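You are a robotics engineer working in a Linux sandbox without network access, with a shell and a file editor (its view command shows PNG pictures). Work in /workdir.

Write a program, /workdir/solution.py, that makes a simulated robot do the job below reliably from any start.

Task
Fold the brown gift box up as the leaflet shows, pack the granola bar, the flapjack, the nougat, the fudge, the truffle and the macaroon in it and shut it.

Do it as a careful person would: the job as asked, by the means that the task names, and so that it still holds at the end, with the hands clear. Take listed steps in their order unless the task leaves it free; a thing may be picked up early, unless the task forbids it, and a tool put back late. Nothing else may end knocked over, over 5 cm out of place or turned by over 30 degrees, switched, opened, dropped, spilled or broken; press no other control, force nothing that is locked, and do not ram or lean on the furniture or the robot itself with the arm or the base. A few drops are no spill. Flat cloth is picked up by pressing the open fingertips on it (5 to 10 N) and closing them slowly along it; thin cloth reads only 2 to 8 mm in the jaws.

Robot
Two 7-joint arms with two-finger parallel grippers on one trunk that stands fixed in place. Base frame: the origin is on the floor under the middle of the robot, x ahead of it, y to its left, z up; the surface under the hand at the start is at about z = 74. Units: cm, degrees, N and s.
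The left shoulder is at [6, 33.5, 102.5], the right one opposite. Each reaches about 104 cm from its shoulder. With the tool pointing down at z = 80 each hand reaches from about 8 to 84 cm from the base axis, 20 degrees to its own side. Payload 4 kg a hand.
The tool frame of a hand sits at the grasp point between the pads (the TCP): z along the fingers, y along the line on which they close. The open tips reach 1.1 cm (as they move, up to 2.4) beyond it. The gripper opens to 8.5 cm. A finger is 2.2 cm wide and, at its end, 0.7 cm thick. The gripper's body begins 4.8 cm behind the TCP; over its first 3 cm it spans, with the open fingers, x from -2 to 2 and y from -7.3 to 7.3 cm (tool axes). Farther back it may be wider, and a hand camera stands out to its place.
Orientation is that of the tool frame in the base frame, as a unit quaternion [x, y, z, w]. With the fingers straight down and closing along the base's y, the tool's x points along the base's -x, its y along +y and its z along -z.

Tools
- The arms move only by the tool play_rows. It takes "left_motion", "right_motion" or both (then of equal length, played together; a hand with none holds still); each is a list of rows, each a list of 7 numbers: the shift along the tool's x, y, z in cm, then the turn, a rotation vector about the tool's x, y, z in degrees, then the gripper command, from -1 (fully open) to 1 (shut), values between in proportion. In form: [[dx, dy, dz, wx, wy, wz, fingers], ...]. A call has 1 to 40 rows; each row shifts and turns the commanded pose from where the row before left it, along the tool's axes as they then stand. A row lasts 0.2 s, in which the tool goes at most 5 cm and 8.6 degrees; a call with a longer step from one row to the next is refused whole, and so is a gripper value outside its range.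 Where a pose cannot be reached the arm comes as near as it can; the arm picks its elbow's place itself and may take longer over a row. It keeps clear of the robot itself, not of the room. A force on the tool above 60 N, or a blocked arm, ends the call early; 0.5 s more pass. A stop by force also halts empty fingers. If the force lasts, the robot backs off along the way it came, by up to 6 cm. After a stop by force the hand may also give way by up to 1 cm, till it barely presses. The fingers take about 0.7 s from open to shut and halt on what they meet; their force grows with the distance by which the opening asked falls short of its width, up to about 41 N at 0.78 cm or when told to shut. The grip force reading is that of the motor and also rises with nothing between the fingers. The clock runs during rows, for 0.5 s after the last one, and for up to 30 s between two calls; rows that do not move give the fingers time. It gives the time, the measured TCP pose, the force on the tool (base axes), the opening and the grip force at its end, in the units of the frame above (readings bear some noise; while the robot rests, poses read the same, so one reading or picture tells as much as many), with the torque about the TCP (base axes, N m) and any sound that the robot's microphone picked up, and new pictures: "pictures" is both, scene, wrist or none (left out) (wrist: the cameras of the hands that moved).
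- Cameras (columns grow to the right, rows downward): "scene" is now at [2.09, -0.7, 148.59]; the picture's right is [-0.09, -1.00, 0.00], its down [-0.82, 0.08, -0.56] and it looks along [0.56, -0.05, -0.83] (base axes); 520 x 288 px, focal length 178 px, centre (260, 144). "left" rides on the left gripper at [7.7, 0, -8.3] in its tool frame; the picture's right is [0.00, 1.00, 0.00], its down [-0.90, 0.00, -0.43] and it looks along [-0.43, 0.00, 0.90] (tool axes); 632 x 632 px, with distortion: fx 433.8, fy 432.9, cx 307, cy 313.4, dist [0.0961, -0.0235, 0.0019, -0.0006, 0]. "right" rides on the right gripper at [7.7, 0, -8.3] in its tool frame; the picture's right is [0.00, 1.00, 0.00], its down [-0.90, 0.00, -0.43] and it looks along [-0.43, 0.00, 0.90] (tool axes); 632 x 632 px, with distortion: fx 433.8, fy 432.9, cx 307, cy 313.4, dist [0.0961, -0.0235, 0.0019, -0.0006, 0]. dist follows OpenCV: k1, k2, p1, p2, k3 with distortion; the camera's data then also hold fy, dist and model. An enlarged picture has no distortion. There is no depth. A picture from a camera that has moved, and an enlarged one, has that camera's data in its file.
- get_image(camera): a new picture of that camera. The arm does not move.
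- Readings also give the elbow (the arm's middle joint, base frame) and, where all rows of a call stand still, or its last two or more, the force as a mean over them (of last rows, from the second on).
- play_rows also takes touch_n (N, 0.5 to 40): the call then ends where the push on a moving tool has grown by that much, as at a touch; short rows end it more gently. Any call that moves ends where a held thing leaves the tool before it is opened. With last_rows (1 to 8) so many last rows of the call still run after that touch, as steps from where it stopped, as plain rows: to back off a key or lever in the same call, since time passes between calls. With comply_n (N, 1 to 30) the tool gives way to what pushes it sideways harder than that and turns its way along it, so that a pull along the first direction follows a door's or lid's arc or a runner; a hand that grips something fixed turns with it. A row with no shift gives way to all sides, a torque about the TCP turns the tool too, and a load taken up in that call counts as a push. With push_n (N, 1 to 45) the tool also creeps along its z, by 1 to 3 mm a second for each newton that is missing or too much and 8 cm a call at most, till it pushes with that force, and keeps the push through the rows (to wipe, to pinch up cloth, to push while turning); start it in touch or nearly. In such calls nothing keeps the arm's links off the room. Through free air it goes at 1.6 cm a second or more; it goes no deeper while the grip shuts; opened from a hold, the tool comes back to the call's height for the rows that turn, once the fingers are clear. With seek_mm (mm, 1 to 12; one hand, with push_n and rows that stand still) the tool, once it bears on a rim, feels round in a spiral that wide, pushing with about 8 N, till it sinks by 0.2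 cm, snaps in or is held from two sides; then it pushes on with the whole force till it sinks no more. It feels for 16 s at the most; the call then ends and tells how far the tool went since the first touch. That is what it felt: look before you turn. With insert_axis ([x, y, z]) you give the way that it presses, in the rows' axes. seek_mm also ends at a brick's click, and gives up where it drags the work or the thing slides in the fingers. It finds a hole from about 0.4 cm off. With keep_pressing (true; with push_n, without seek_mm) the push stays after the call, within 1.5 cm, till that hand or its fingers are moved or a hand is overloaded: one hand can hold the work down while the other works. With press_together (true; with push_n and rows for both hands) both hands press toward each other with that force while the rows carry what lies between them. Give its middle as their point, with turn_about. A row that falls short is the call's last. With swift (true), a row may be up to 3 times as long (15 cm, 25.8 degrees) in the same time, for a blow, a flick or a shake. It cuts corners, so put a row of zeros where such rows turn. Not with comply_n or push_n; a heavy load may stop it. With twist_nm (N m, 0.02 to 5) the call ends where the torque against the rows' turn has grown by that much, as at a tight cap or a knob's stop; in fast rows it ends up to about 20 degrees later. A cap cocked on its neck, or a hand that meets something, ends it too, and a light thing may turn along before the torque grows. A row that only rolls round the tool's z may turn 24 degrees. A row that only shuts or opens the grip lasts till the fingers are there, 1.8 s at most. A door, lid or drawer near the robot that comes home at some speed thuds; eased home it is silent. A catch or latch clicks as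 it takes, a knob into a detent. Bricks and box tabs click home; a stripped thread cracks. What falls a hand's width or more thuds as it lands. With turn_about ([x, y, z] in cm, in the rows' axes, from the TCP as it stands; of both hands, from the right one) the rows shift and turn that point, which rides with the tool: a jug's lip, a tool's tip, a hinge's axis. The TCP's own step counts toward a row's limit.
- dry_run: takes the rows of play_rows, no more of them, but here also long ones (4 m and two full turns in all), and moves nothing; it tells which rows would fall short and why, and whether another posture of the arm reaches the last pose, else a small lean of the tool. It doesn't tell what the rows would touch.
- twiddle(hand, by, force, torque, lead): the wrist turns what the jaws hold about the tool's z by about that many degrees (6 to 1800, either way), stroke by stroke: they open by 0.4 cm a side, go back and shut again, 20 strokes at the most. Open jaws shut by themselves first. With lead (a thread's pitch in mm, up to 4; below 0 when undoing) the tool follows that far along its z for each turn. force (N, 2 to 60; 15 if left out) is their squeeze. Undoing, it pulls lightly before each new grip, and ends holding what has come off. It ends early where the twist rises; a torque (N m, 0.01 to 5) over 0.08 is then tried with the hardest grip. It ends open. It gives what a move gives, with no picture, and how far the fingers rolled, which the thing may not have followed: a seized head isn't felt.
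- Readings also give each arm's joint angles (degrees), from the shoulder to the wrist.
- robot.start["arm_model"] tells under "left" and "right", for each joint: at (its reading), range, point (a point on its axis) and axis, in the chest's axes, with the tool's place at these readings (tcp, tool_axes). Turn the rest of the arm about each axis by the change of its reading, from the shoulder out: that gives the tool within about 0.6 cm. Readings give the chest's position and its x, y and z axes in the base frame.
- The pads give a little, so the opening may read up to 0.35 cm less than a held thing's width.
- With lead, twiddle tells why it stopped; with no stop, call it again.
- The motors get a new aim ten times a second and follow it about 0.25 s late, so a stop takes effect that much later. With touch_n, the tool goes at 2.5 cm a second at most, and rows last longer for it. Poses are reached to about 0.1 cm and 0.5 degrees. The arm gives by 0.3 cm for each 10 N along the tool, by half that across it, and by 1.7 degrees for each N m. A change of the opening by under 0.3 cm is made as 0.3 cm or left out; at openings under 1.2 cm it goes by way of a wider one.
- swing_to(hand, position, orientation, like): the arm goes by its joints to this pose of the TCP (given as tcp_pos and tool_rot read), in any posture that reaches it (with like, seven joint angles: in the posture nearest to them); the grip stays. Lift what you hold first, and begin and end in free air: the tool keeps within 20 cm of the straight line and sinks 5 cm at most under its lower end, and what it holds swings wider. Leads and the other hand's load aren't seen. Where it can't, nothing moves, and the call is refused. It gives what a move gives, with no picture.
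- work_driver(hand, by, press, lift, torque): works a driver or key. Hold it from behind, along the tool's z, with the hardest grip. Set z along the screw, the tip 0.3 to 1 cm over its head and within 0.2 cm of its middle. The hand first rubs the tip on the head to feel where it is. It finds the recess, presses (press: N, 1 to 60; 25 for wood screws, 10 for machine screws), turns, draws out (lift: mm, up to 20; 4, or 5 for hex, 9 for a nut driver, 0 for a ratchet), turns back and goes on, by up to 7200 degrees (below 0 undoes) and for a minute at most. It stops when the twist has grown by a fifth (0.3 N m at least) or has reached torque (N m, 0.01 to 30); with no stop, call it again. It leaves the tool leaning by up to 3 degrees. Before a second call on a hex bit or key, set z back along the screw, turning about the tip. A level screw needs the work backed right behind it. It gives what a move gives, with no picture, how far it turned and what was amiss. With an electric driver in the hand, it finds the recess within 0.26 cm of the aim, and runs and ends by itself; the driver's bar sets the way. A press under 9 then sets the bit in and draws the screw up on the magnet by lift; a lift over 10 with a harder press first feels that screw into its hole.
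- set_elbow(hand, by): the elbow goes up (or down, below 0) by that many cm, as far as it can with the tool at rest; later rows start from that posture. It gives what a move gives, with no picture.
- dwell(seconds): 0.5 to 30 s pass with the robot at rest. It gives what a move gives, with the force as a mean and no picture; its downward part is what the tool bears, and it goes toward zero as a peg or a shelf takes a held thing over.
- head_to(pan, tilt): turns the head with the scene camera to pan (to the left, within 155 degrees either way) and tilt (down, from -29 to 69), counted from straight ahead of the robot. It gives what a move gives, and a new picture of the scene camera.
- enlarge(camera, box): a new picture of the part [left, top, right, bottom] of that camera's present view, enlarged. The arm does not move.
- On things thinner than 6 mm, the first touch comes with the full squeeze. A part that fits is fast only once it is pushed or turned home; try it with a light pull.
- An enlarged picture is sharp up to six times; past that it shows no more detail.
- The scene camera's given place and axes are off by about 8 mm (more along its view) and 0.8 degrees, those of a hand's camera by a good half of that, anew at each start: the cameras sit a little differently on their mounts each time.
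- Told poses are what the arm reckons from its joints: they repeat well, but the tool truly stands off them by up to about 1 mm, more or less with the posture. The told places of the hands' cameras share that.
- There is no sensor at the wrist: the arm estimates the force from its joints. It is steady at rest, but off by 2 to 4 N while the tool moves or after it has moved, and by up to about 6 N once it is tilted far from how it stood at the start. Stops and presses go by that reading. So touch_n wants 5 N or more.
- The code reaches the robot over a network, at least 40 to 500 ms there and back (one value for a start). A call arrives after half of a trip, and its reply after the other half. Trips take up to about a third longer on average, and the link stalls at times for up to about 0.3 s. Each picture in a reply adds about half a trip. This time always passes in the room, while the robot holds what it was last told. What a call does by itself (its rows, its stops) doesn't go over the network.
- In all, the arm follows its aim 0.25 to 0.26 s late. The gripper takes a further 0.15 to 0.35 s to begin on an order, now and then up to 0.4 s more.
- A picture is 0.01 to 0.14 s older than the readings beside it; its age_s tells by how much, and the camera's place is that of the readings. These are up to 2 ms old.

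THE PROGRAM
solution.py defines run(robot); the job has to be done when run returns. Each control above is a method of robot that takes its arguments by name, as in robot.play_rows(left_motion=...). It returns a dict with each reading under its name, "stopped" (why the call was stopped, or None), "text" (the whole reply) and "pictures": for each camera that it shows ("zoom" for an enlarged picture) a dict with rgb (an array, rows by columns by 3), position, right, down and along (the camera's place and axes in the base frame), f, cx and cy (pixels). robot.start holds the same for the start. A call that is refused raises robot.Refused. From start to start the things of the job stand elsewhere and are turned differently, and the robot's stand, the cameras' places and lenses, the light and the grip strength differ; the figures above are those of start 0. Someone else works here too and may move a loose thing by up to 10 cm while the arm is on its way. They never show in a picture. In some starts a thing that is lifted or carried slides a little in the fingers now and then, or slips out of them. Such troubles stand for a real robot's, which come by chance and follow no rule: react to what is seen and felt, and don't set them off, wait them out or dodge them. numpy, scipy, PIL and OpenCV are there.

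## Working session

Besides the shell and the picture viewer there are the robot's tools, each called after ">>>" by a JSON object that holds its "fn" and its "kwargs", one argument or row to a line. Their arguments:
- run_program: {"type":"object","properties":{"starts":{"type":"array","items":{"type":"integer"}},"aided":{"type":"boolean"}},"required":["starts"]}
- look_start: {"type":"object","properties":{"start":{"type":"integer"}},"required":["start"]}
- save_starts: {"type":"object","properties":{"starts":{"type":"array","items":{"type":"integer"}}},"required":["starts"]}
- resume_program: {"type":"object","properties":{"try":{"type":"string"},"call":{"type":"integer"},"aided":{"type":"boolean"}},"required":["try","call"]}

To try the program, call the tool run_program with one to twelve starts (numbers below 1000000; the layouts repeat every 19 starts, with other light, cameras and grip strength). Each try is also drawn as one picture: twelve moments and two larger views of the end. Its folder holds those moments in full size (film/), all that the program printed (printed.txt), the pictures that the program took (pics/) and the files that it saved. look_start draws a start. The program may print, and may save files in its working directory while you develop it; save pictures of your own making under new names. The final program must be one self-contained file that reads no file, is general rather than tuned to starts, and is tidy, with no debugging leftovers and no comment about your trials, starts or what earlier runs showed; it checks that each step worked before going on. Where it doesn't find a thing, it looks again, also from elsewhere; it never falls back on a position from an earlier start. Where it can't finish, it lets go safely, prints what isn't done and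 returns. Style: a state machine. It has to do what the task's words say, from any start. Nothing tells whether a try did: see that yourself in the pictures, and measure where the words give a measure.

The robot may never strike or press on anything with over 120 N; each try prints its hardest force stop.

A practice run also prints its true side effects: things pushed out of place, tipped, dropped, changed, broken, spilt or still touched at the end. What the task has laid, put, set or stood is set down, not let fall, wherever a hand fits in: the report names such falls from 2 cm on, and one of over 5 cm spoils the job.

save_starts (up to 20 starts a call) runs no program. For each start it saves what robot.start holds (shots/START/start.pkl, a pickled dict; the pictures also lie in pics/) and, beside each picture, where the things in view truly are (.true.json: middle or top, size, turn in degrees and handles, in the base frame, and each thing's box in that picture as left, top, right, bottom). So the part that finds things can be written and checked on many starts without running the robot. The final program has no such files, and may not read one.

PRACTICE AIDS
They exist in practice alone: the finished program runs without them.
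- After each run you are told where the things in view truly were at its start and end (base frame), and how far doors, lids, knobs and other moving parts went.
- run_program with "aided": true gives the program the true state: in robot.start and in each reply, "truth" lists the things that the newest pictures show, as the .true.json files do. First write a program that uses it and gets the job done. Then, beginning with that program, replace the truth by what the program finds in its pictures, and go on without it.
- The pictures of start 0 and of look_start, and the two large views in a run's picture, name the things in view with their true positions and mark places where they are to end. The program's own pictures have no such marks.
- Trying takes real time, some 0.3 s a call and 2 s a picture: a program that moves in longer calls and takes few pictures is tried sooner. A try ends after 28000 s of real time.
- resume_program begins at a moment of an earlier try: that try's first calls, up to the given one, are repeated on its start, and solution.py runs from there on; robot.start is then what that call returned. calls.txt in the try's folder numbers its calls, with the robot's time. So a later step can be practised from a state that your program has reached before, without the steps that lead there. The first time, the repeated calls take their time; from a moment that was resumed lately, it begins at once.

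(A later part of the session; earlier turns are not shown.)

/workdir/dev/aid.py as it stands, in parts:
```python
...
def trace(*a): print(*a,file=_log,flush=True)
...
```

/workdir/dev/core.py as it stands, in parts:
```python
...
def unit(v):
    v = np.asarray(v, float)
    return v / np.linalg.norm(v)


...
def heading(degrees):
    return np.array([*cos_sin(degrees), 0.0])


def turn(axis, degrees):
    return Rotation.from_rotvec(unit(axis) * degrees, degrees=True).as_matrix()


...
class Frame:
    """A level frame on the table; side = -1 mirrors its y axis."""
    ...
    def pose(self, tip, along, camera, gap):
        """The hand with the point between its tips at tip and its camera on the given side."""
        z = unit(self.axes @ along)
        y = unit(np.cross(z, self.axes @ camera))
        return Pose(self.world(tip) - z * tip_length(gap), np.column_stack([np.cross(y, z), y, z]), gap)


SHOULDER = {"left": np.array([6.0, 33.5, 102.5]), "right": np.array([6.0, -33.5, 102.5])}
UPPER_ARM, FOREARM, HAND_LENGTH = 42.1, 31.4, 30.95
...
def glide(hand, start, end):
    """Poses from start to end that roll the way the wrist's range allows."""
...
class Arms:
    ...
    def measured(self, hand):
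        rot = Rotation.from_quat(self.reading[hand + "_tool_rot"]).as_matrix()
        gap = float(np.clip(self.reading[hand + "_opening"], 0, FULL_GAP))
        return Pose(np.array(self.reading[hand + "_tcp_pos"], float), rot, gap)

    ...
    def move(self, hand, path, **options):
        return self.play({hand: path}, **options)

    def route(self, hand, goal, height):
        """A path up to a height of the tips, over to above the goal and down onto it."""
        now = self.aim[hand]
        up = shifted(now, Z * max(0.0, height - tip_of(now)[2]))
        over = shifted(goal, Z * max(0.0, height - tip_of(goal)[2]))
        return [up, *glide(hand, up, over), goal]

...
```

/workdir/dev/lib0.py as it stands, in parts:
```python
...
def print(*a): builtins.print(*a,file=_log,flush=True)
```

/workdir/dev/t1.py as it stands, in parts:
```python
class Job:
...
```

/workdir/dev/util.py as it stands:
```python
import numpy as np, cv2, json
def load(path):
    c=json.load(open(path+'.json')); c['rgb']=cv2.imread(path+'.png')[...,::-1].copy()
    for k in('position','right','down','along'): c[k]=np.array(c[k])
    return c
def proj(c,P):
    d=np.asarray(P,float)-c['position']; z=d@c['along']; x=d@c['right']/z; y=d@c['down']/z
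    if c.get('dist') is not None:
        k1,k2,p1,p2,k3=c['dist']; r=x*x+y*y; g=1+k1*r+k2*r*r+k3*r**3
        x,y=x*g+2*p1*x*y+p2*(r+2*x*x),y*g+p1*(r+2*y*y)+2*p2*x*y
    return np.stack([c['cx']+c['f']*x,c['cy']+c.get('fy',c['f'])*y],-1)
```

```bash
cd /workdir; cat runs/034_start22/log.txt | cut -c1-200; for d in runs/034_*; do echo $d; grep -E "STOP|TEXT|variant|press|dragged|goal|got|missing" $d/log.txt | cut -c1-110; done
```

```text
home tip [-14.77 -27.03  33.08] lag [ 0.02 -0.02  0.08] F [-0.45 -0.21  0.7 ] op 0.0 elb -32 #1 t=6  box [40.7, 1.5, 74.1] 12.0 0
zoom 132.23395687913447 85.5226858525919 (288, 520, 3) 584.5 dict_keys(['position', 'right', 'down', 'along', 'f', 'cx', 'cy', 'age_s', 'rgb'])
zoom 221.30248091017307 113.55193880865474 (288, 520, 3) 413.6 dict_keys(['position', 'right', 'down', 'along', 'f', 'cx', 'cy', 'age_s', 'rgb'])
zoom 79.72817541071979 46.97150115536118 (288, 520, 3) 1059.4 dict_keys(['position', 'right', 'down', 'along', 'f', 'cx', 'cy', 'age_s', 'rgb'])
zoom 79.74545650386494 46.98140303028731 (288, 520, 3) 1059.4 dict_keys(['position', 'right', 'down', 'along', 'f', 'cx', 'cy', 'age_s', 'rgb'])
view tip [-0.07 14.98 23.96] lag [-0.07 -0.02 -0.04] F [ 0.16  1.19 -1.8 ] op 8.51 elb -32 #7 t=10  box [40.7, 1.5, 74.1] 12.0 0
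left cam in tool [ 7.71 -0.03 -8.27] [-0.43  0.    0.9 ] 0.051 [ 0.1  -0.02  0.   -0.    0.  ]
view tip [ 0.03 21.04 19.85] lag [ 0.04  0.04 -0.15] F [-0.87 -1.65 -2.2 ] op 8.51 elb -32 #9 t=15  box [40.7, 1.5, 74.1] 12.0 0
left cam in tool [ 7.7  -0.02 -8.28] [-0.43 -0.    0.9 ] 0.042 [ 0.1  -0.02  0.   -0.    0.  ]
view tip [ 5.95 24.05  6.85] lag [-0.05  0.05 -0.15] F [-0.97 -1.63 -0.6 ] op 8.51 elb -32 #11 t=18  box [40.7, 1.5, 74.1] 12.0 0
left cam in tool [ 7.71 -0.02 -8.3 ] [-0.43 -0.    0.9 ] 0.02 [ 0.1  -0.02  0.   -0.    0.  ]
view tip [-0.1  -0.93 23.99] lag [-0.1   0.07 -0.01] F [-0.15  0.24  0.2 ] op 8.51 elb -25 #14 t=24  box [40.7, 1.5, 74.1] 12.0 0
right cam in tool [ 7.72 -0.12 -8.42] [-0.43  0.    0.9 ] 0.042 [ 0.1  -0.02  0.   -0.    0.  ]
view tip [-0.11 -6.99 19.97] lag [-0.11  0.01 -0.03] F [-1.39  0.2   1.1 ] op 8.51 elb -34 #16 t=29  box [40.7, 1.5, 74.1] 12.0 0
right cam in tool [ 7.78  0.06 -8.4 ] [-0.43  0.    0.9 ] 0.053 [ 0.1  -0.02  0.   -0.    0.  ]
view tip [ 5.91 -9.93  6.95] lag [-0.09  0.07 -0.05] F [-2.12 -2.2   0.1 ] op 8.51 elb -29 #18 t=33  box [40.7, 1.5, 74.1] 12.0 0
right cam in tool [ 7.79 -0.09 -8.44] [-0.43  0.    0.9 ] 0.054 [ 0.1  -0.02  0.   -0.    0.  ]
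granola bar tip [21.   -2.51 11.93] lag [ 0.01 -0.01 -0.08] F [-0.61 -1.4  -1.5 ] op 6.05 elb -31 #21 t=40  box [40.7, 1.5, 74.1] 12.0 0
nougat tip [13.37 17.2  11.95] lag [ 0.03  0.   -0.06] F [-1.86 -1.02  0.4 ] op 6.05 elb -31 #24 t=47  box [40.7, 1.5, 74.1] 12.0 0
truffle tip [ 11.58 -13.92  11.98] lag [-0.03  0.04 -0.03] F [-1.93 -1.32 -1.  ] op 6.02 elb -33 #27 t=54  box [40.7, 1.5, 74.1] 12.0 0
variant 7 0.45
press tip [0.09 4.99 0.25] lag [ 0.09 -0.01  0.38] F [0.06 1.21 8.9 ] op 7.07 elb -31 #32 t=64  box [40.7, 1.5, 74.1] 12.0 0
goal [38.67  9.54 74.  ] 0.0
dragged tip [ 0.98 12.69  0.24] lag [ 0.14 -0.41  0.36] F [-1.58 -4.87  8.6 ] op 7.1 elb -31 #33 t=67  box [39.2, 7.6, 74.1] 5.0 0
   TEXT 34 stopped in row 2 (left hand): the held thing left the tool; the commanded pose is now the measured one
STOP stopped in row 2 (left hand): the held thing left the tool; the commanded pose is now the measured one ['left'] [(array([  6.66, -13.39, -26.28]), [5.1, 32.2, -33.7, 116.7, 28.4, 39.1, -57.3], [2
got [39.12  7.76 74.  ] 5.366013512503801
zoom 135.77845982677562 73.61954222993671 (288, 520, 3) 670.2 dict_keys(['position', 'right', 'down', 'along', 'f', 'cx', 'cy', 'age_s', 'rgb'])
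runs/034_start22
variant 7 0.45
press tip [0.09 4.99 0.25] lag [ 0.09 -0.01  0.38] F [0.06 1.21 8.9 ] op 7.07 elb -31 #32 t=64  box [40.7, 1.5
goal [38.67  9.54 74.  ] 0.0
dragged tip [ 0.98 12.69  0.24] lag [ 0.14 -0.41  0.36] F [-1.58 -4.87  8.6 ] op 7.1 elb -31 #33 t=67  box [39
   TEXT 34 stopped in row 2 (left hand): the held thing left the tool; the commanded pose is now the measured 
STOP stopped in row 2 (left hand): the held thing left the tool; the commanded pose is now the measured one ['
got [39.12  7.76 74.  ] 5.366013512503801
runs/034_start23
   TEXT 16 the right upper arm leant on something, up to 69 N
   TEXT 16 stopped in row 16 (right hand): the arm was blocked (upper arm on something outside); the commanded
STOP stopped in row 16 (right hand): the arm was blocked (upper arm on something outside); the commanded pose 
variant 7 0.2
press tip [0.28 4.81 0.28] lag [ 0.27 -0.19  0.16] F [-2.36  0.57  4.8 ] op 7.07 elb -30 #32 t=74  box [47.1, 
goal [45.14 -0.29 74.  ] 0.0
dragged tip [-2.75 -2.24  0.29] lag [ 0.26 -0.26  0.17] F [-0.76  3.58  2.6 ] op 7.07 elb -30 #33 t=77  box [4
got [47.01 -4.67 74.  ] -19.92779539020762
runs/034_start24
variant 7 0.2
press tip [0.09 5.04 0.24] lag [0.09 0.03 0.14] F [ 1.87 -0.18  0.6 ] op 7.0 elb -30 #32 t=60  box [39.6, -11.
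goal [37.63 -3.42 74.  ] 0.0
dragged tip [-6.3  11.63  0.26] lag [-0.06  0.05  0.16] F [ 1.99 -1.42  2.6 ] op 7.0 elb -30 #33 t=63  box [37
got [37.83 -7.48 74.  ] -15.120958041601275
runs/034_start27
   TEXT 24 the right upper arm leant on something, up to 69 N
   TEXT 24 stopped in row 13 (right hand): the arm was blocked (upper arm on something outside); the commanded
STOP stopped in row 13 (right hand): the arm was blocked (upper arm on something outside); the commanded pose 
variant 7 0.2
press tip [-0.    4.93  0.27] lag [-0.   -0.07  0.17] F [ 1.68 -0.28  8.1 ] op 7.0 elb -28 #32 t=64  box [42.7
goal [40.67  5.   74.  ] 0.0
dragged tip [ 6.18 11.37  0.28] lag [-0.14 -0.16  0.17] F [ 0.4  -1.94  6.  ] op 7.03 elb -28 #33 t=68  box [4
got [42.42  1.97 74.  ] 28.883666322912834
runs/034_start29
   TEXT 24 the right upper arm leant on something, up to 18 N
   TEXT 26 the right upper arm leant on something, up to 28 N
variant 7 0.45
press tip [0.08 4.98 0.29] lag [ 0.07 -0.02  0.41] F [-0.16  1.4   6.6 ] op 7.09 elb -27 #32 t=62  box [41.8, 
goal [39.83  0.57 74.  ] -8.490639759927708
dragged tip [-0.78 12.66  0.28] lag [ 0.14 -0.3   0.4 ] F [ 1.09 -4.03  5.5 ] op 7.09 elb -27 #33 t=66  box [4
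got [40.05 -1.34 74.  ] -5.099258316061518
runs/034_start30
variant 4 0.45
press tip [0.04 4.95 0.32] lag [ 0.04 -0.06  0.46] F [-2.89  2.92 10.2 ] op 4.06 elb -30 #32 t=60  box [37.5, 
goal [35.48 -1.58 74.  ] 0.0
dragged tip [-4.03 12.03  0.34] lag [ 0.31 -0.35  0.47] F [ 1.95 -3.91  8.1 ] op 4.13 elb -30 #33 t=63  box [3
got [35.47 -3.56 74.  ] -5.428855000937514
runs/034_start31
variant 4 0.45
press tip [0.13 5.06 0.2 ] lag [0.13 0.06 0.34] F [-3.29 -0.88  8.  ] op 4.05 elb -30 #32 t=67  box [43.2, -8.
goal [41.19 -0.3  74.  ] 0.0
dragged tip [-2.87 -1.58  0.23] lag [0.21 0.26 0.37] F [0.31 2.06 5.6 ] op 4.05 elb -30 #33 t=70  box [42.4, -
got [42.38 -3.28 74.  ] -17.462742297785553
runs/034_start36
   TEXT 23 right hand out of reach, approached as far as the arm can: row 3 (row 3: joint 4 at its end (1 is a
STOP None ['right'] [(array([ 41.91,  10.85, -14.07]), [12.7, 70.6, -26.9, 2.4, 26.6, 106.8, 66.2], [44.79, -2
variant 7 0.2
press tip [0.03 4.98 0.2 ] lag [ 0.04 -0.02  0.1 ] F [0.06 0.85 4.2 ] op 6.99 elb -33 #32 t=69  box [60.1, 0.9
goal [58.07  8.97 74.  ] 0.0
dragged tip [-5.58 11.88  0.21] lag [ 0.03 -0.01  0.1 ] F [ 2.85 -0.82  6.6 ] op 7.03 elb -33 #33 t=73  box [5
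got [58.27  5.89 74.  ] -10.839940462258173
```

```bash
cd /workdir
grep -h STOP runs/034_start2[37]/log.txt | cut -c150-400
cat > dev/e17.py <<'E'
def run(robot):
    s=Job(robot); a=s.arms; T=Frame([0,0,74.]); h='right'; rec=[]
    pickle.dump(robot.start['arm_model'],open('arm.pkl','wb'))
    def log(tag):
        m=a.measured(h); w=m.pos-m.rot[:,2]*HAND_LENGTH; u=unit(w-SHOULDER[h]); e=np.array(a.reading[h+'_elbow'])-SHOULDER[h]
        left=unit(np.cross(Z,u)); up=np.cross(u,left)
        trace(tag,'sw',round(np.degrees(np.arctan2(e@left,e@up))),'elb',a.reading[h+'_elbow'],a.reading[h+'_joint angles'])
    def go(x,y,az,z=14):
        a.move(h,glide(h,a.aim[h],T.pose((x,y,z),-Z,heading(az),0))); log((x,y,az))
    a.move('left',a.route('left',T.pose((35,45,25),-Z,X,0),99)); log('start')
    def tour():
        for p in((45,-10,0),(45,-10,45),(45,-10,90),(45,-10,120),(45,-10,0),(45,-10,-60),(45,-10,-100),(45,-10,0),(45,20,0),(30,-10,0),(45,-25,0),(45,-25,90),(62,-25,90),(62,-25,0),(45,-10,0)): go(*p)
    tour()
    j=np.array(a.reading[h+'_joint angles']); m=a.aim[h]
    a.reading=s.robot.swing_to(hand=h,position=m.pos.tolist(),orientation=Rotation.from_matrix(m.rot).as_quat().tolist(),like=(j+[30,10,35,0,-25,0,0]).tolist()); a.aim[h]=a.measured(h)._replace(gap=0); log('swung')
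    a.move(h,[a.aim[h]],rest=15); log('still')
    tour()
    a.reading=s.robot.set_elbow(hand=h,by=-4); log('down4')
    a.reading=s.robot.set_elbow(hand=h,by=-4); log('down4')
    go(45,-5,0); go(45,-25,0); go(45,-25,90)
    a.reading=s.robot.set_elbow(hand=h,by=-2); log('down2')
    s.robot.head_to(pan=120,tilt=0)
E
dev/mk dev/e17.py
```

```text
ay([0.09, 0.96, 0.74]), [-37.5, 19.0, -61.9, 112.6, 20.9, 59.2, 62.1], [15.91, -41.71, 142.51])]
ay([0.18, 0.78, 6.07]), [-29.7, 38.4, -54.7, 89.8, 33.5, 68.6, 49.4], [27.99, -46.41, 135.81])]
```

>>> {"fn": "run_program", "kwargs": {
  "starts": [25],
  "aided": true
}}

```text
start 25: the program ran to its end; ended at 95 s after 40 calls; force stops 0; side effects: none; picture: runs/035_start25/film.png
truly, at the start (base frame, cm): brown gift box middle [47.1, -6.0, 74.1], turned 164.0 degrees; granola bar middle [68.5, -3.0, 74.8], turned -62.0 degrees; brown gift box inside top [47.0, -6.1, 74.3], turned 164.0 degrees; flapjack middle [62.6, 14.0, 74.9], turned 39.0 degrees; nougat middle [62.9, -19.8, 75.0], turned 129.0 degrees; fudge middle [71.3, -19.9, 75.0], turned -169.0 degrees; truffle middle [69.4, -33.7, 75.1], turned -162.0 degrees; macaroon middle [65.1, -27.1, 75.1], turned -9.0 degrees; brown gift box inner wall middle [51.4, 9.5, 74.1], turned to 0.0 degrees (shut 90.0, open 0.0); brown gift box wall top middle [50.6, 6.9, 74.1], turned to -0.0 degrees (shut 90.0, open 0.0); brown gift box front wall middle [49.9, 4.2, 74.1], turned to -0.0 degrees (shut 90.0, open 0.0); brown gift box left front ear middle [60.6, 1.4, 74.1], turned to -0.0 degrees (shut 90.0, open 0.0); brown gift box right front ear middle [39.3, 7.4, 74.1], turned to -0.0 degrees (shut 90.0, open 0.0); brown gift box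 left lid wing middle [51.1, -28.8, 74.1], turned to 0.0 degrees (shut 90.0, open 0.0); brown gift box left side middle [57.7, -8.9, 74.1], turned to 0.0 degrees (shut 90.0, open 0.0); brown gift box lid flap middle [38.9, -35.1, 74.1], turned to 0.0 degrees (shut 90.0, open 0.0)
truly, at the end (base frame, cm): brown gift box middle [47.1, -6.0, 74.1], turned 164.0 degrees; granola bar middle [68.5, -3.0, 74.8], turned -62.0 degrees; brown gift box inside top [47.0, -6.1, 74.3], turned 164.0 degrees; flapjack middle [62.6, 14.0, 74.9], turned 39.0 degrees; nougat middle [62.9, -19.8, 75.0], turned 129.0 degrees; fudge middle [71.3, -19.9, 75.0], turned -169.0 degrees; brown gift box lid middle [41.5, -25.8, 74.1], turned to 0.0 degrees (shut 90.0, open 0.0); brown gift box left lid wing middle [51.1, -28.8, 74.1], turned to 0.0 degrees (shut 90.0, open 0.0); brown gift box back wall middle [44.2, -16.2, 74.1], turned to -0.0 degrees (shut 90.0, open 0.0); brown gift box left back ear middle [54.9, -19.1, 74.1], turned to 0.0 degrees (shut 90.0, open 0.0); brown gift box lid flap middle [38.9, -35.1, 74.1], turned to 0.0 degrees (shut 90.0, open 0.0); brown gift box right lid wing middle [31.8, -23.4, 74.1], turned to 0.0 degrees (shut 90.0, open 0.0); brown gift box right back ear middle [33.6, -13.1, 74.1], turned to 0.0 degrees (shut 90.0, open 0.0); brown gift box left side middle [57.7, -8.9, 74.1], turned to 0.0 degrees (shut 90.0, open 0.0); brown gift box right side middle [36.4, -3.0, 74.1], turned to 0.0 degrees (shut 90.0, open 0.0); brown gift box front wall middle [49.9, 4.2, 74.1], turned to -0.0 degrees (shut 90.0, open 0.0)
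truly, parts that move: brown gift box inner wall turns from 90 (shut) to 0 (open) degrees: 0 at the start, 0 to 0 on the way, 0 at the end; brown gift box wall top turns from 90 (shut) to 0 (open) degrees: -0 at the start, -0 to -0 on the way, -0 at the end; brown gift box front wall turns from 90 (shut) to 0 (open) degrees: -0 at the start, -0 to -0 on the way, -0 at the end; brown gift box left front ear turns from 90 (shut) to 0 (open) degrees: -0 at the start, -0 to -0 on the way, -0 at the end; brown gift box right front ear turns from 90 (shut) to 0 (open) degrees: -0 at the start, -0 to -0 on the way, -0 at the end; brown gift box left lid wing turns from 90 (shut) to 0 (open) degrees: 0 at the start, 0 to 0 on the way, 0 at the end; brown gift box left side turns from 90 (shut) to 0 (open) degrees: 0 at the start, 0 to 0 on the way, 0 at the end; brown gift box lid flap turns from 90 (shut) to 0 (open) degrees: 0 at the start, 0 to 0 on the way, 0 at the end
```

```bash
cd /workdir && dev/pr 130; python -c "
import pickle;m=pickle.load(open('runs/035_start25/arm.pkl','rb'));print(m['right'])"
```

```text
== /workdir/runs/035_start25
start sw 26 elb [20.29, -24.51, 141.09] [33.8, 22.5, 60.3, 84.0, -19.5, 84.6, -153.6]
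(45, -10, 0) sw 5 elb [22.0, -21.3, 139.6] [37.7, 27.9, 10.7, 97.7, -6.1, 55.0, -24.7]
(45, -10, 45) sw -1 elb [23.29, -23.78, 139.71] [29.5, 27.8, -1.3, 97.8, 0.7, 54.3, 14.2]
(45, -10, 90) sw -7 elb [24.8, -26.18, 139.5] [21.5, 28.6, -13.0, 97.6, 7.7, 54.5, 52.5]
(45, -10, 120) sw -12 elb [26.0, -27.81, 139.11] [16.3, 29.7, -21.0, 97.0, 12.7, 55.7, 78.1]
(45, -10, 0) sw 4 elb [22.09, -21.52, 139.6] [37.2, 27.8, 10.2, 98.0, -6.1, 54.7, -24.8]
(45, -10, -60) sw 12 elb [20.31, -18.31, 139.2] [47.4, 28.8, 25.0, 98.5, -14.4, 55.8, -77.0]
(45, -10, -100) sw 19 elb [19.0, -15.41, 138.49] [55.2, 30.7, 36.9, 98.8, -21.2, 57.5, -110.5]
(45, -10, 0) sw 4 elb [21.9, -21.41, 139.69] [37.6, 27.8, 10.2, 98.0, -5.4, 54.7, -25.4]
(45, 20, 0) sw 5 elb [25.71, -4.19, 125.98] [56.6, 55.9, 8.8, 42.7, -7.0, 82.0, -50.8]
(30, -10, 0) sw 2 elb [13.0, -24.89, 143.2] [52.4, 14.5, 10.6, 119.5, -3.4, 46.2, -39.9]
(45, -25, 0) sw 6 elb [20.69, -27.31, 141.5] [23.3, 21.8, 15.5, 108.6, -7.2, 50.4, -4.4]
(45, -25, 90) sw -3 elb [21.61, -31.59, 141.59] [7.2, 21.9, -5.6, 108.2, 2.6, 49.8, 75.9]
(62, -25, 90) sw -3 elb [33.71, -30.48, 134.1] [6.2, 41.4, -3.4, 72.3, 2.2, 66.3, 80.1]
(62, -25, 0) sw 12 elb [32.9, -24.81, 133.78] [18.1, 41.7, 19.1, 73.2, -13.8, 67.3, 1.8]
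(45, -10, 0) sw 8 elb [21.0, -19.9, 139.5] [42.9, 28.0, 18.1, 98.5, -10.2, 54.9, -20.9]
swung sw 26 elb [17.99, -12.58, 137.31] [61.2, 33.5, 47.2, 98.8, -27.7, 60.1, -4.6]
still sw 26 elb [18.0, -12.69, 137.31] [61.2, 33.5, 47.1, 98.8, -27.6, 60.1, -4.6]
(45, -10, 0) sw 25 elb [18.0, -12.9, 137.41] [60.9, 33.2, 46.9, 99.2, -28.0, 59.7, -4.2]
(45, -10, 45) sw 18 elb [19.4, -15.78, 138.5] [53.7, 30.6, 35.0, 98.5, -20.4, 57.3, 33.7]
(45, -10, 90) sw 11 elb [20.6, -18.59, 139.18] [46.1, 28.8, 23.5, 98.3, -13.7, 55.6, 72.6]
(45, -10, 120) sw 7 elb [21.61, -20.5, 139.49] [40.3, 28.2, 14.6, 98.0, -8.5, 54.9, 97.8]
(45, -10, 0) sw 25 elb [18.1, -12.91, 137.4] [60.8, 33.3, 46.7, 99.2, -27.8, 59.6, -4.6]
(45, -10, -60) sw 37 elb [16.59, -8.29, 134.82] [68.6, 39.0, 61.9, 99.4, -37.9, 65.2, -55.0]
(45, -10, -100) sw 46 elb [15.99, -4.99, 132.31] [72.3, 44.1, 71.6, 99.4, -44.7, 70.5, -88.9]
(45, -10, 0) sw 25 elb [18.19, -13.13, 137.51] [60.2, 33.2, 45.9, 98.8, -27.2, 59.9, -4.8]
(45, 20, 0) sw 35 elb [21.0, -0.08, 124.0] [66.7, 58.7, 41.8, 44.2, -34.8, 85.9, -39.0]
(30, -10, 0) sw 18 elb [8.1, -18.79, 142.1] [84.8, 19.2, 52.8, 120.8, -20.6, 49.0, -20.0]
(45, -25, 0) sw 23 elb [20.22, -19.09, 139.61] [46.6, 27.5, 49.7, 109.2, -25.9, 55.1, 15.1]
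(45, -25, 90) sw 10 elb [20.7, -25.01, 141.1] [30.6, 23.0, 25.8, 108.9, -12.7, 51.1, 91.6]
(62, -25, 90) sw 17 elb [33.21, -23.29, 133.1] [20.7, 42.9, 24.5, 72.8, -17.8, 68.3, 94.6]
(62, -25, 0) sw 33 elb [32.9, -17.66, 131.0] [30.9, 46.8, 45.8, 74.0, -33.4, 72.5, 15.2]
(45, -10, 0) sw 28 elb [17.6, -11.8, 136.9] [63.2, 34.4, 50.6, 99.4, -30.1, 60.4, -2.4]
down4 sw 45 elb [16.01, -5.52, 132.7] [71.9, 43.3, 70.1, 99.5, -43.7, 69.4, 10.0]
down4 sw 58 elb [15.6, -1.19, 128.29] [75.1, 51.3, 82.4, 99.6, -52.5, 78.0, 17.7]
(45, -5, 0) sw 60 elb [14.5, 0.3, 126.89] [77.5, 53.7, 81.3, 93.9, -53.9, 80.6, 10.4]
(45, -25, 0) sw 52 elb [21.5, -6.91, 131.7] [61.4, 45.2, 83.5, 110.0, -48.4, 71.6, 38.8]
(45, -25, 90) sw 30 elb [20.2, -15.81, 138.12] [52.7, 31.3, 60.2, 109.4, -32.3, 58.3, 111.9]
down2 sw 38 elb [20.51, -12.3, 136.11] [57.2, 36.1, 69.8, 109.5, -38.7, 62.6, 118.4]
{'at': [33.8, 22.51, 60.3, 84.05, -19.52, 84.62, -153.61], 'range': [[-175.0, 175.0], [-126.0, 126.0], [-175.0, 175.0], [2.0, 145.0], [-175.0, 175.0], [-117.0, 117.0], [-175.0, 175.0]], 'point': [[6.0, -33.0, -12.84], [6.3, -33.45, 0.0], [13.35, -29.5, 19.44], [20.29, -24.47, 38.66], [39.13, -33.15, 36.51], [48.58, -37.82, 35.53], [48.61, -37.81, 18.79]], 'axis': [[0.0, 0.0, 1.0], [-0.5563, 0.831, 0.0], [-0.3181, -0.2129, -0.9238], [0.3912, 0.8581, -0.3325], [-0.8919, 0.4426, 0.0928], [0.4445, 0.8958, 0.0002], [-0.001, 0.0002, 1.0]], 'slides': [False, False, False, False, False, False, False], 'tcp': [48.62, -37.81, 4.58], 'tool_axes': [[-1.0, 0.0, -0.001], [0.0, 1.0, -0.0002], [0.001, -0.0002, -1.0]]}
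```

```bash
cd /workdir
ls runs/034_start22/pics/*.png | xargs -n1 basename | tr '\n' ' '; dev/mont 3 1.0 runs/034_start{22,27,30,36}/pics/00{3,4,5}_zoom.png; cp tmp/a.png tmp/b.png; dev/mont 6 .48 runs/034_start{27,30}/pics/0{08_left,10_left,12_left,15_right,17_right,19_right}.png runs/034_start{22,23}/pics/0{22,25,28}_*.png
```

```text
000_left.png 000_right.png 000_scene.png 003_scene.png 004_zoom.png 005_zoom.png 006_zoom.png 007_zoom.png 009_left.png 012_left.png 014_left.png 018_right.png 021_right.png 023_right.png 027_left.png 031_left.png 035_right.png 038_scene.png 044_scene.png 045_zoom.png [ WARN:0@0.009] global loadsave.cpp:275 findDecoder imread_('runs/034_start22/pics/003_zoom.png'): can't open/read file: check file path/integrity
Traceback (most recent call last):
  File "/workdir/dev/mont", line 7, in <module>
    im=cv2.imread(f); im=(255*(im/255)**0.75).astype(np.uint8)
                               ~~^~~~
TypeError: unsupported operand type(s) for /: 'NoneType' and 'int'
[ WARN:0@0.007] global loadsave.cpp:275 findDecoder imread_('runs/034_start27/pics/008_left.png'): can't open/read file: check file path/integrity
Traceback (most recent call last):
  File "/workdir/dev/mont", line 7, in <module>
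    im=cv2.imread(f); im=(255*(im/255)**0.75).astype(np.uint8)
                               ~~^~~~
TypeError: unsupported operand type(s) for /: 'NoneType' and 'int'
```

View /workdir/tmp/b.png

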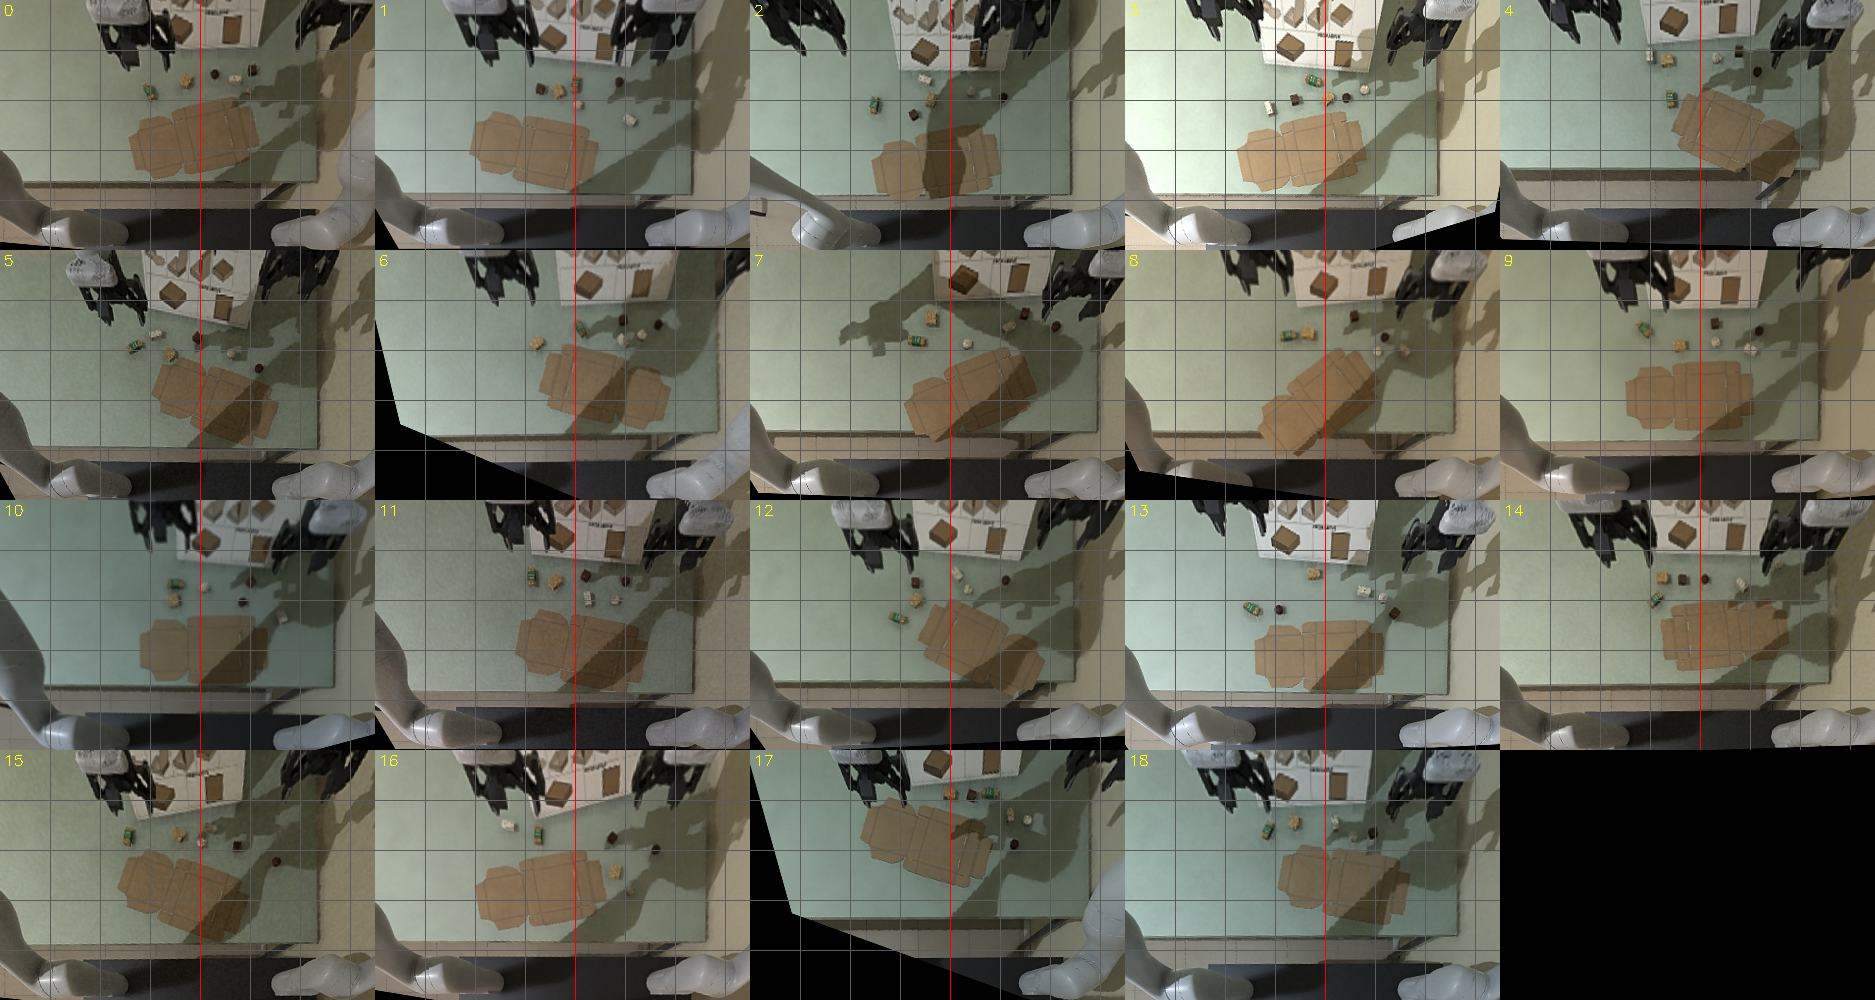

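View /workdir/tmp/a.png

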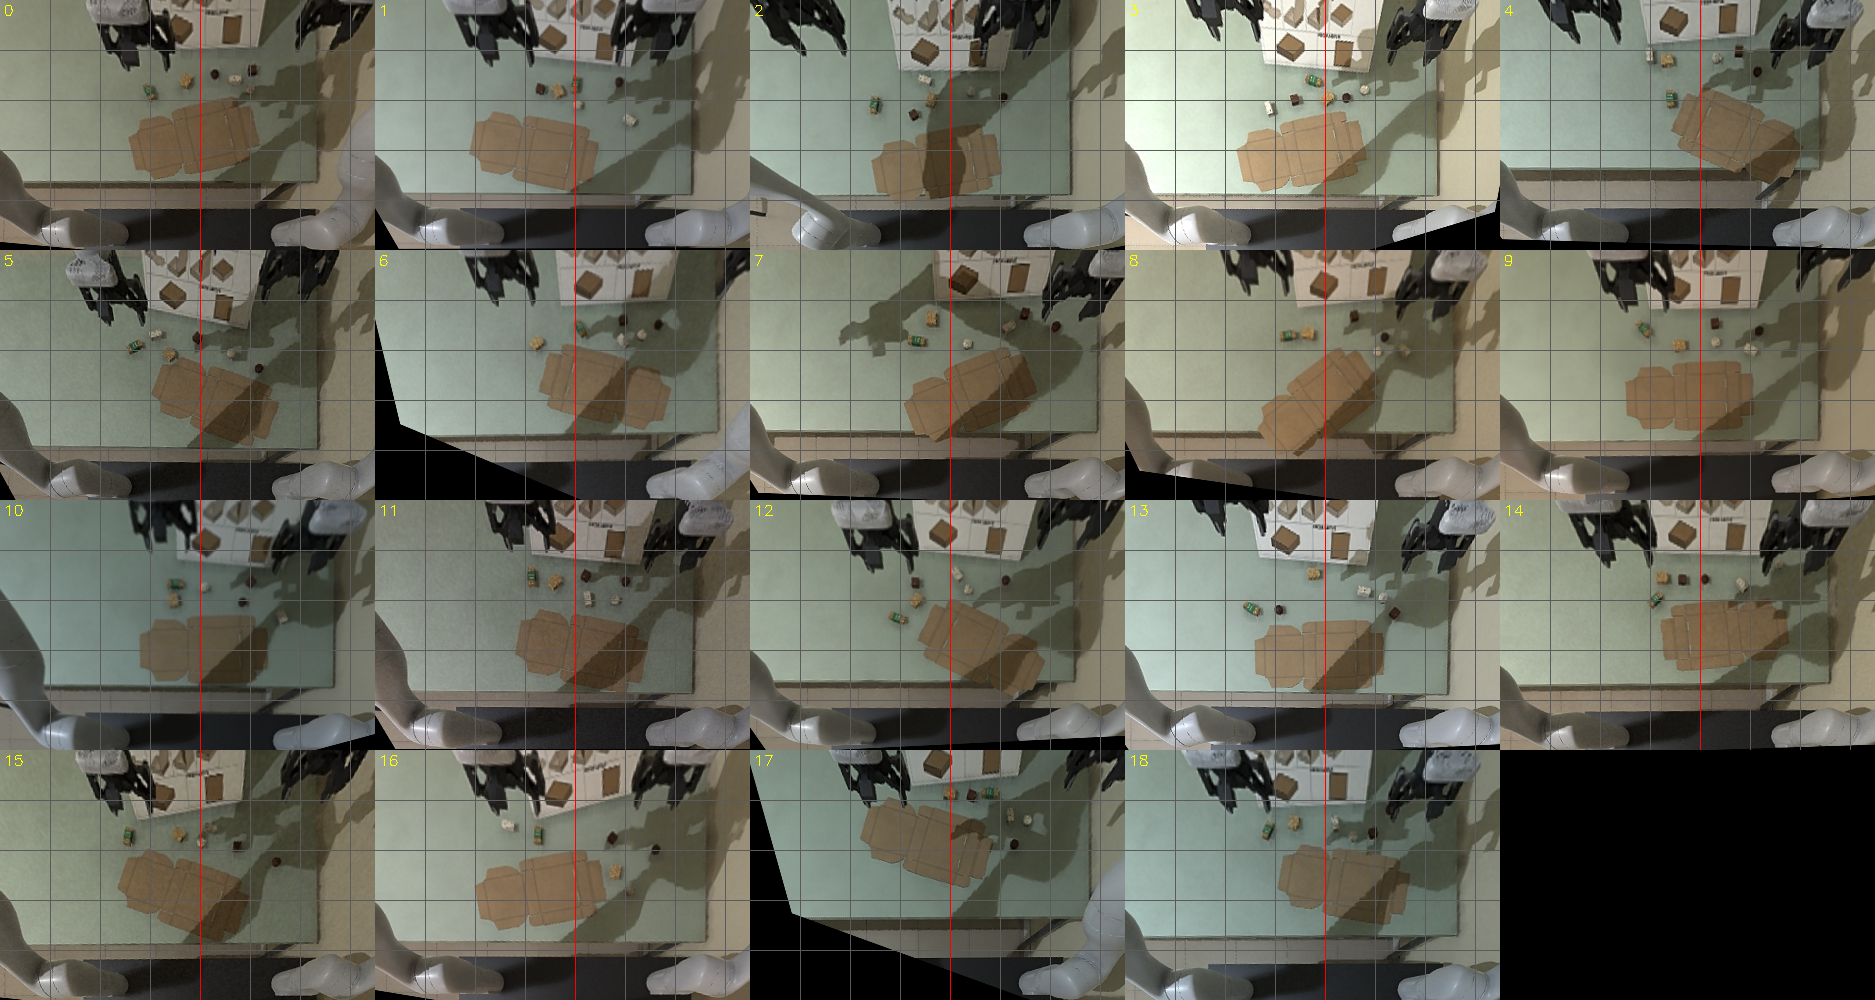

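```bash
cd /workdir && sed -i 's|^cols=int|import os; os.system("rm -f /workdir/tmp/a.png")\ncols=int|' dev/mont; rm -f tmp/b.png; dev/mont 3 1.0 runs/034_start{22,27,30}/pics/00{4,5,6}_zoom.png; cp tmp/a.png tmp/b.png; dev/mont 6 .42 $(ls runs/034_start27/pics/*t.png | sed -n 3,8p) $(ls runs/034_start22/pics/*t.png | sed -n 9,11p) $(ls runs/034_start23/pics/*t.png | sed -n 9,11p)
```

```text
(no output)
```

View /workdir/tmp/b.png

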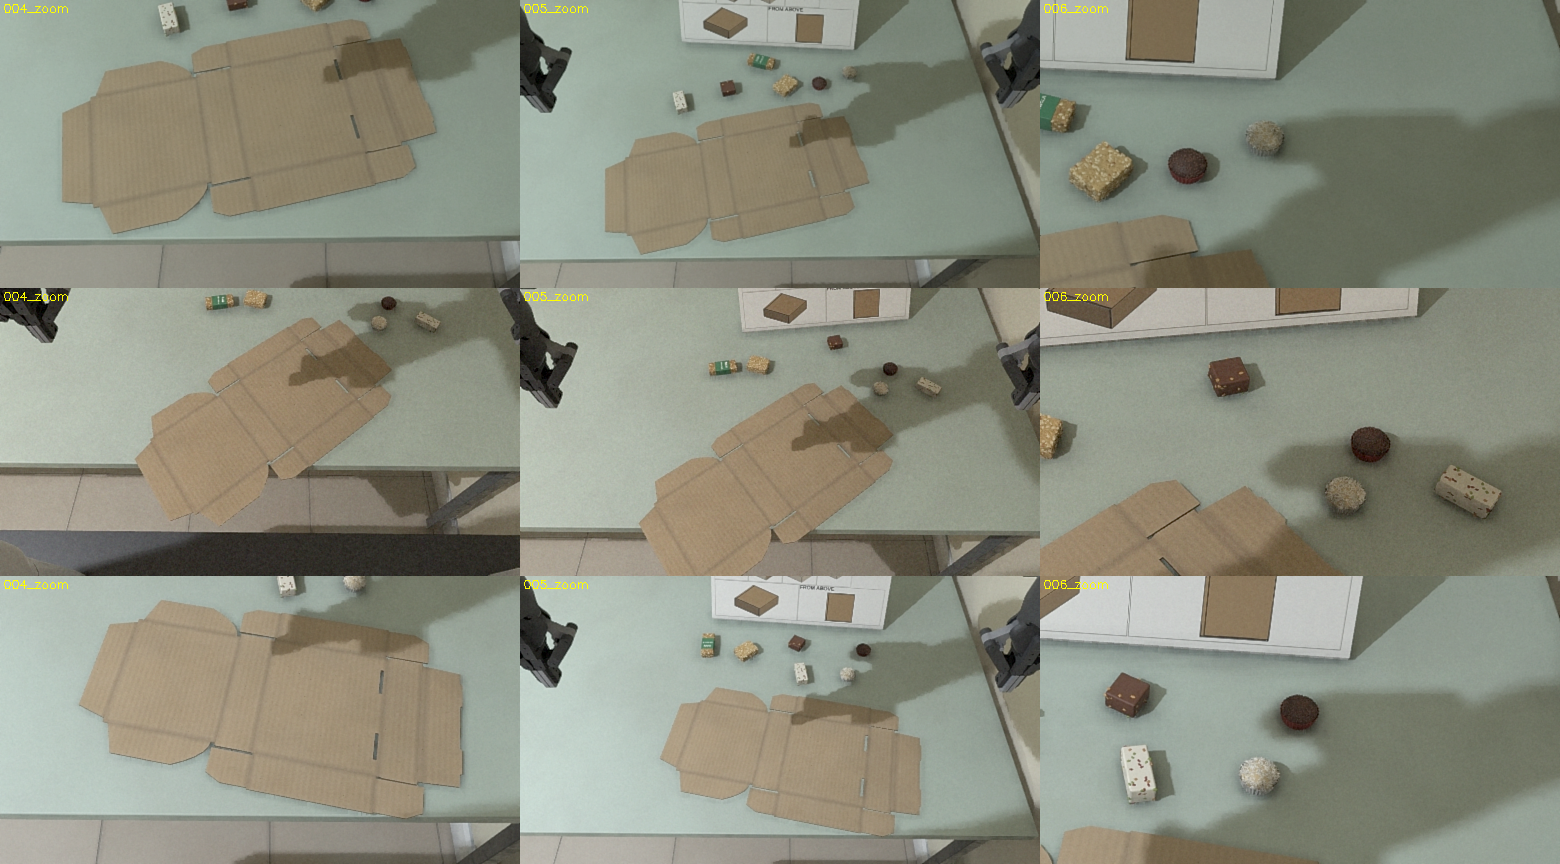

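View /workdir/tmp/a.png

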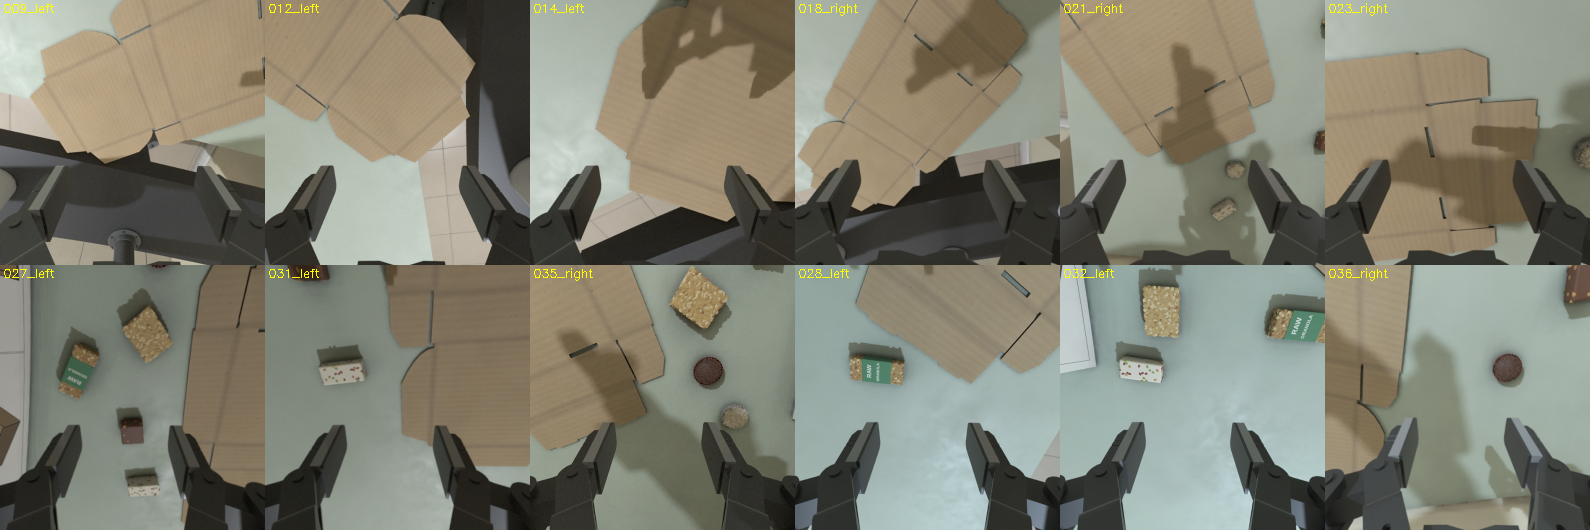

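```bash
cd /workdir && cat > tmp/col.py <<'E'
import sys,glob; sys.path.insert(0,'/workdir/dev')
from util import *
rows=[]
for f in ['runs/034_start22/pics/005_zoom','runs/034_start27/pics/006_zoom','runs/033_start9/pics/277_zoom','runs/030_start9/pics/162_zoom']:
    c=load(f); im=cv2.GaussianBlur(c['rgb'].astype(np.float32),(0,0),.8)+4; L=np.log(im)
    a=L[...,0]-L[...,1]; b=L[...,1]-L[...,2]
    H=np.histogram2d(b.ravel(),a.ravel(),bins=288,range=[[-.3,.9],[-.4,.8]])[0]; H=np.clip(np.log1p(H)*45,0,255).astype(np.uint8)[::-1]
    H[:,96]=80; H[287-72]=80
    col=lambda v,lo,hi: cv2.applyColorMap(np.clip((v-lo)/(hi-lo)*255,0,255).astype(np.uint8),cv2.COLORMAP_TURBO)
    rows.append(np.hstack([col(a,-.25,.45),col(b,-.1,.8),cv2.cvtColor(H,8)]))
cv2.imwrite('tmp/a.png',np.vstack(rows))
E
python tmp/col.py
```

```text
(no output)
```

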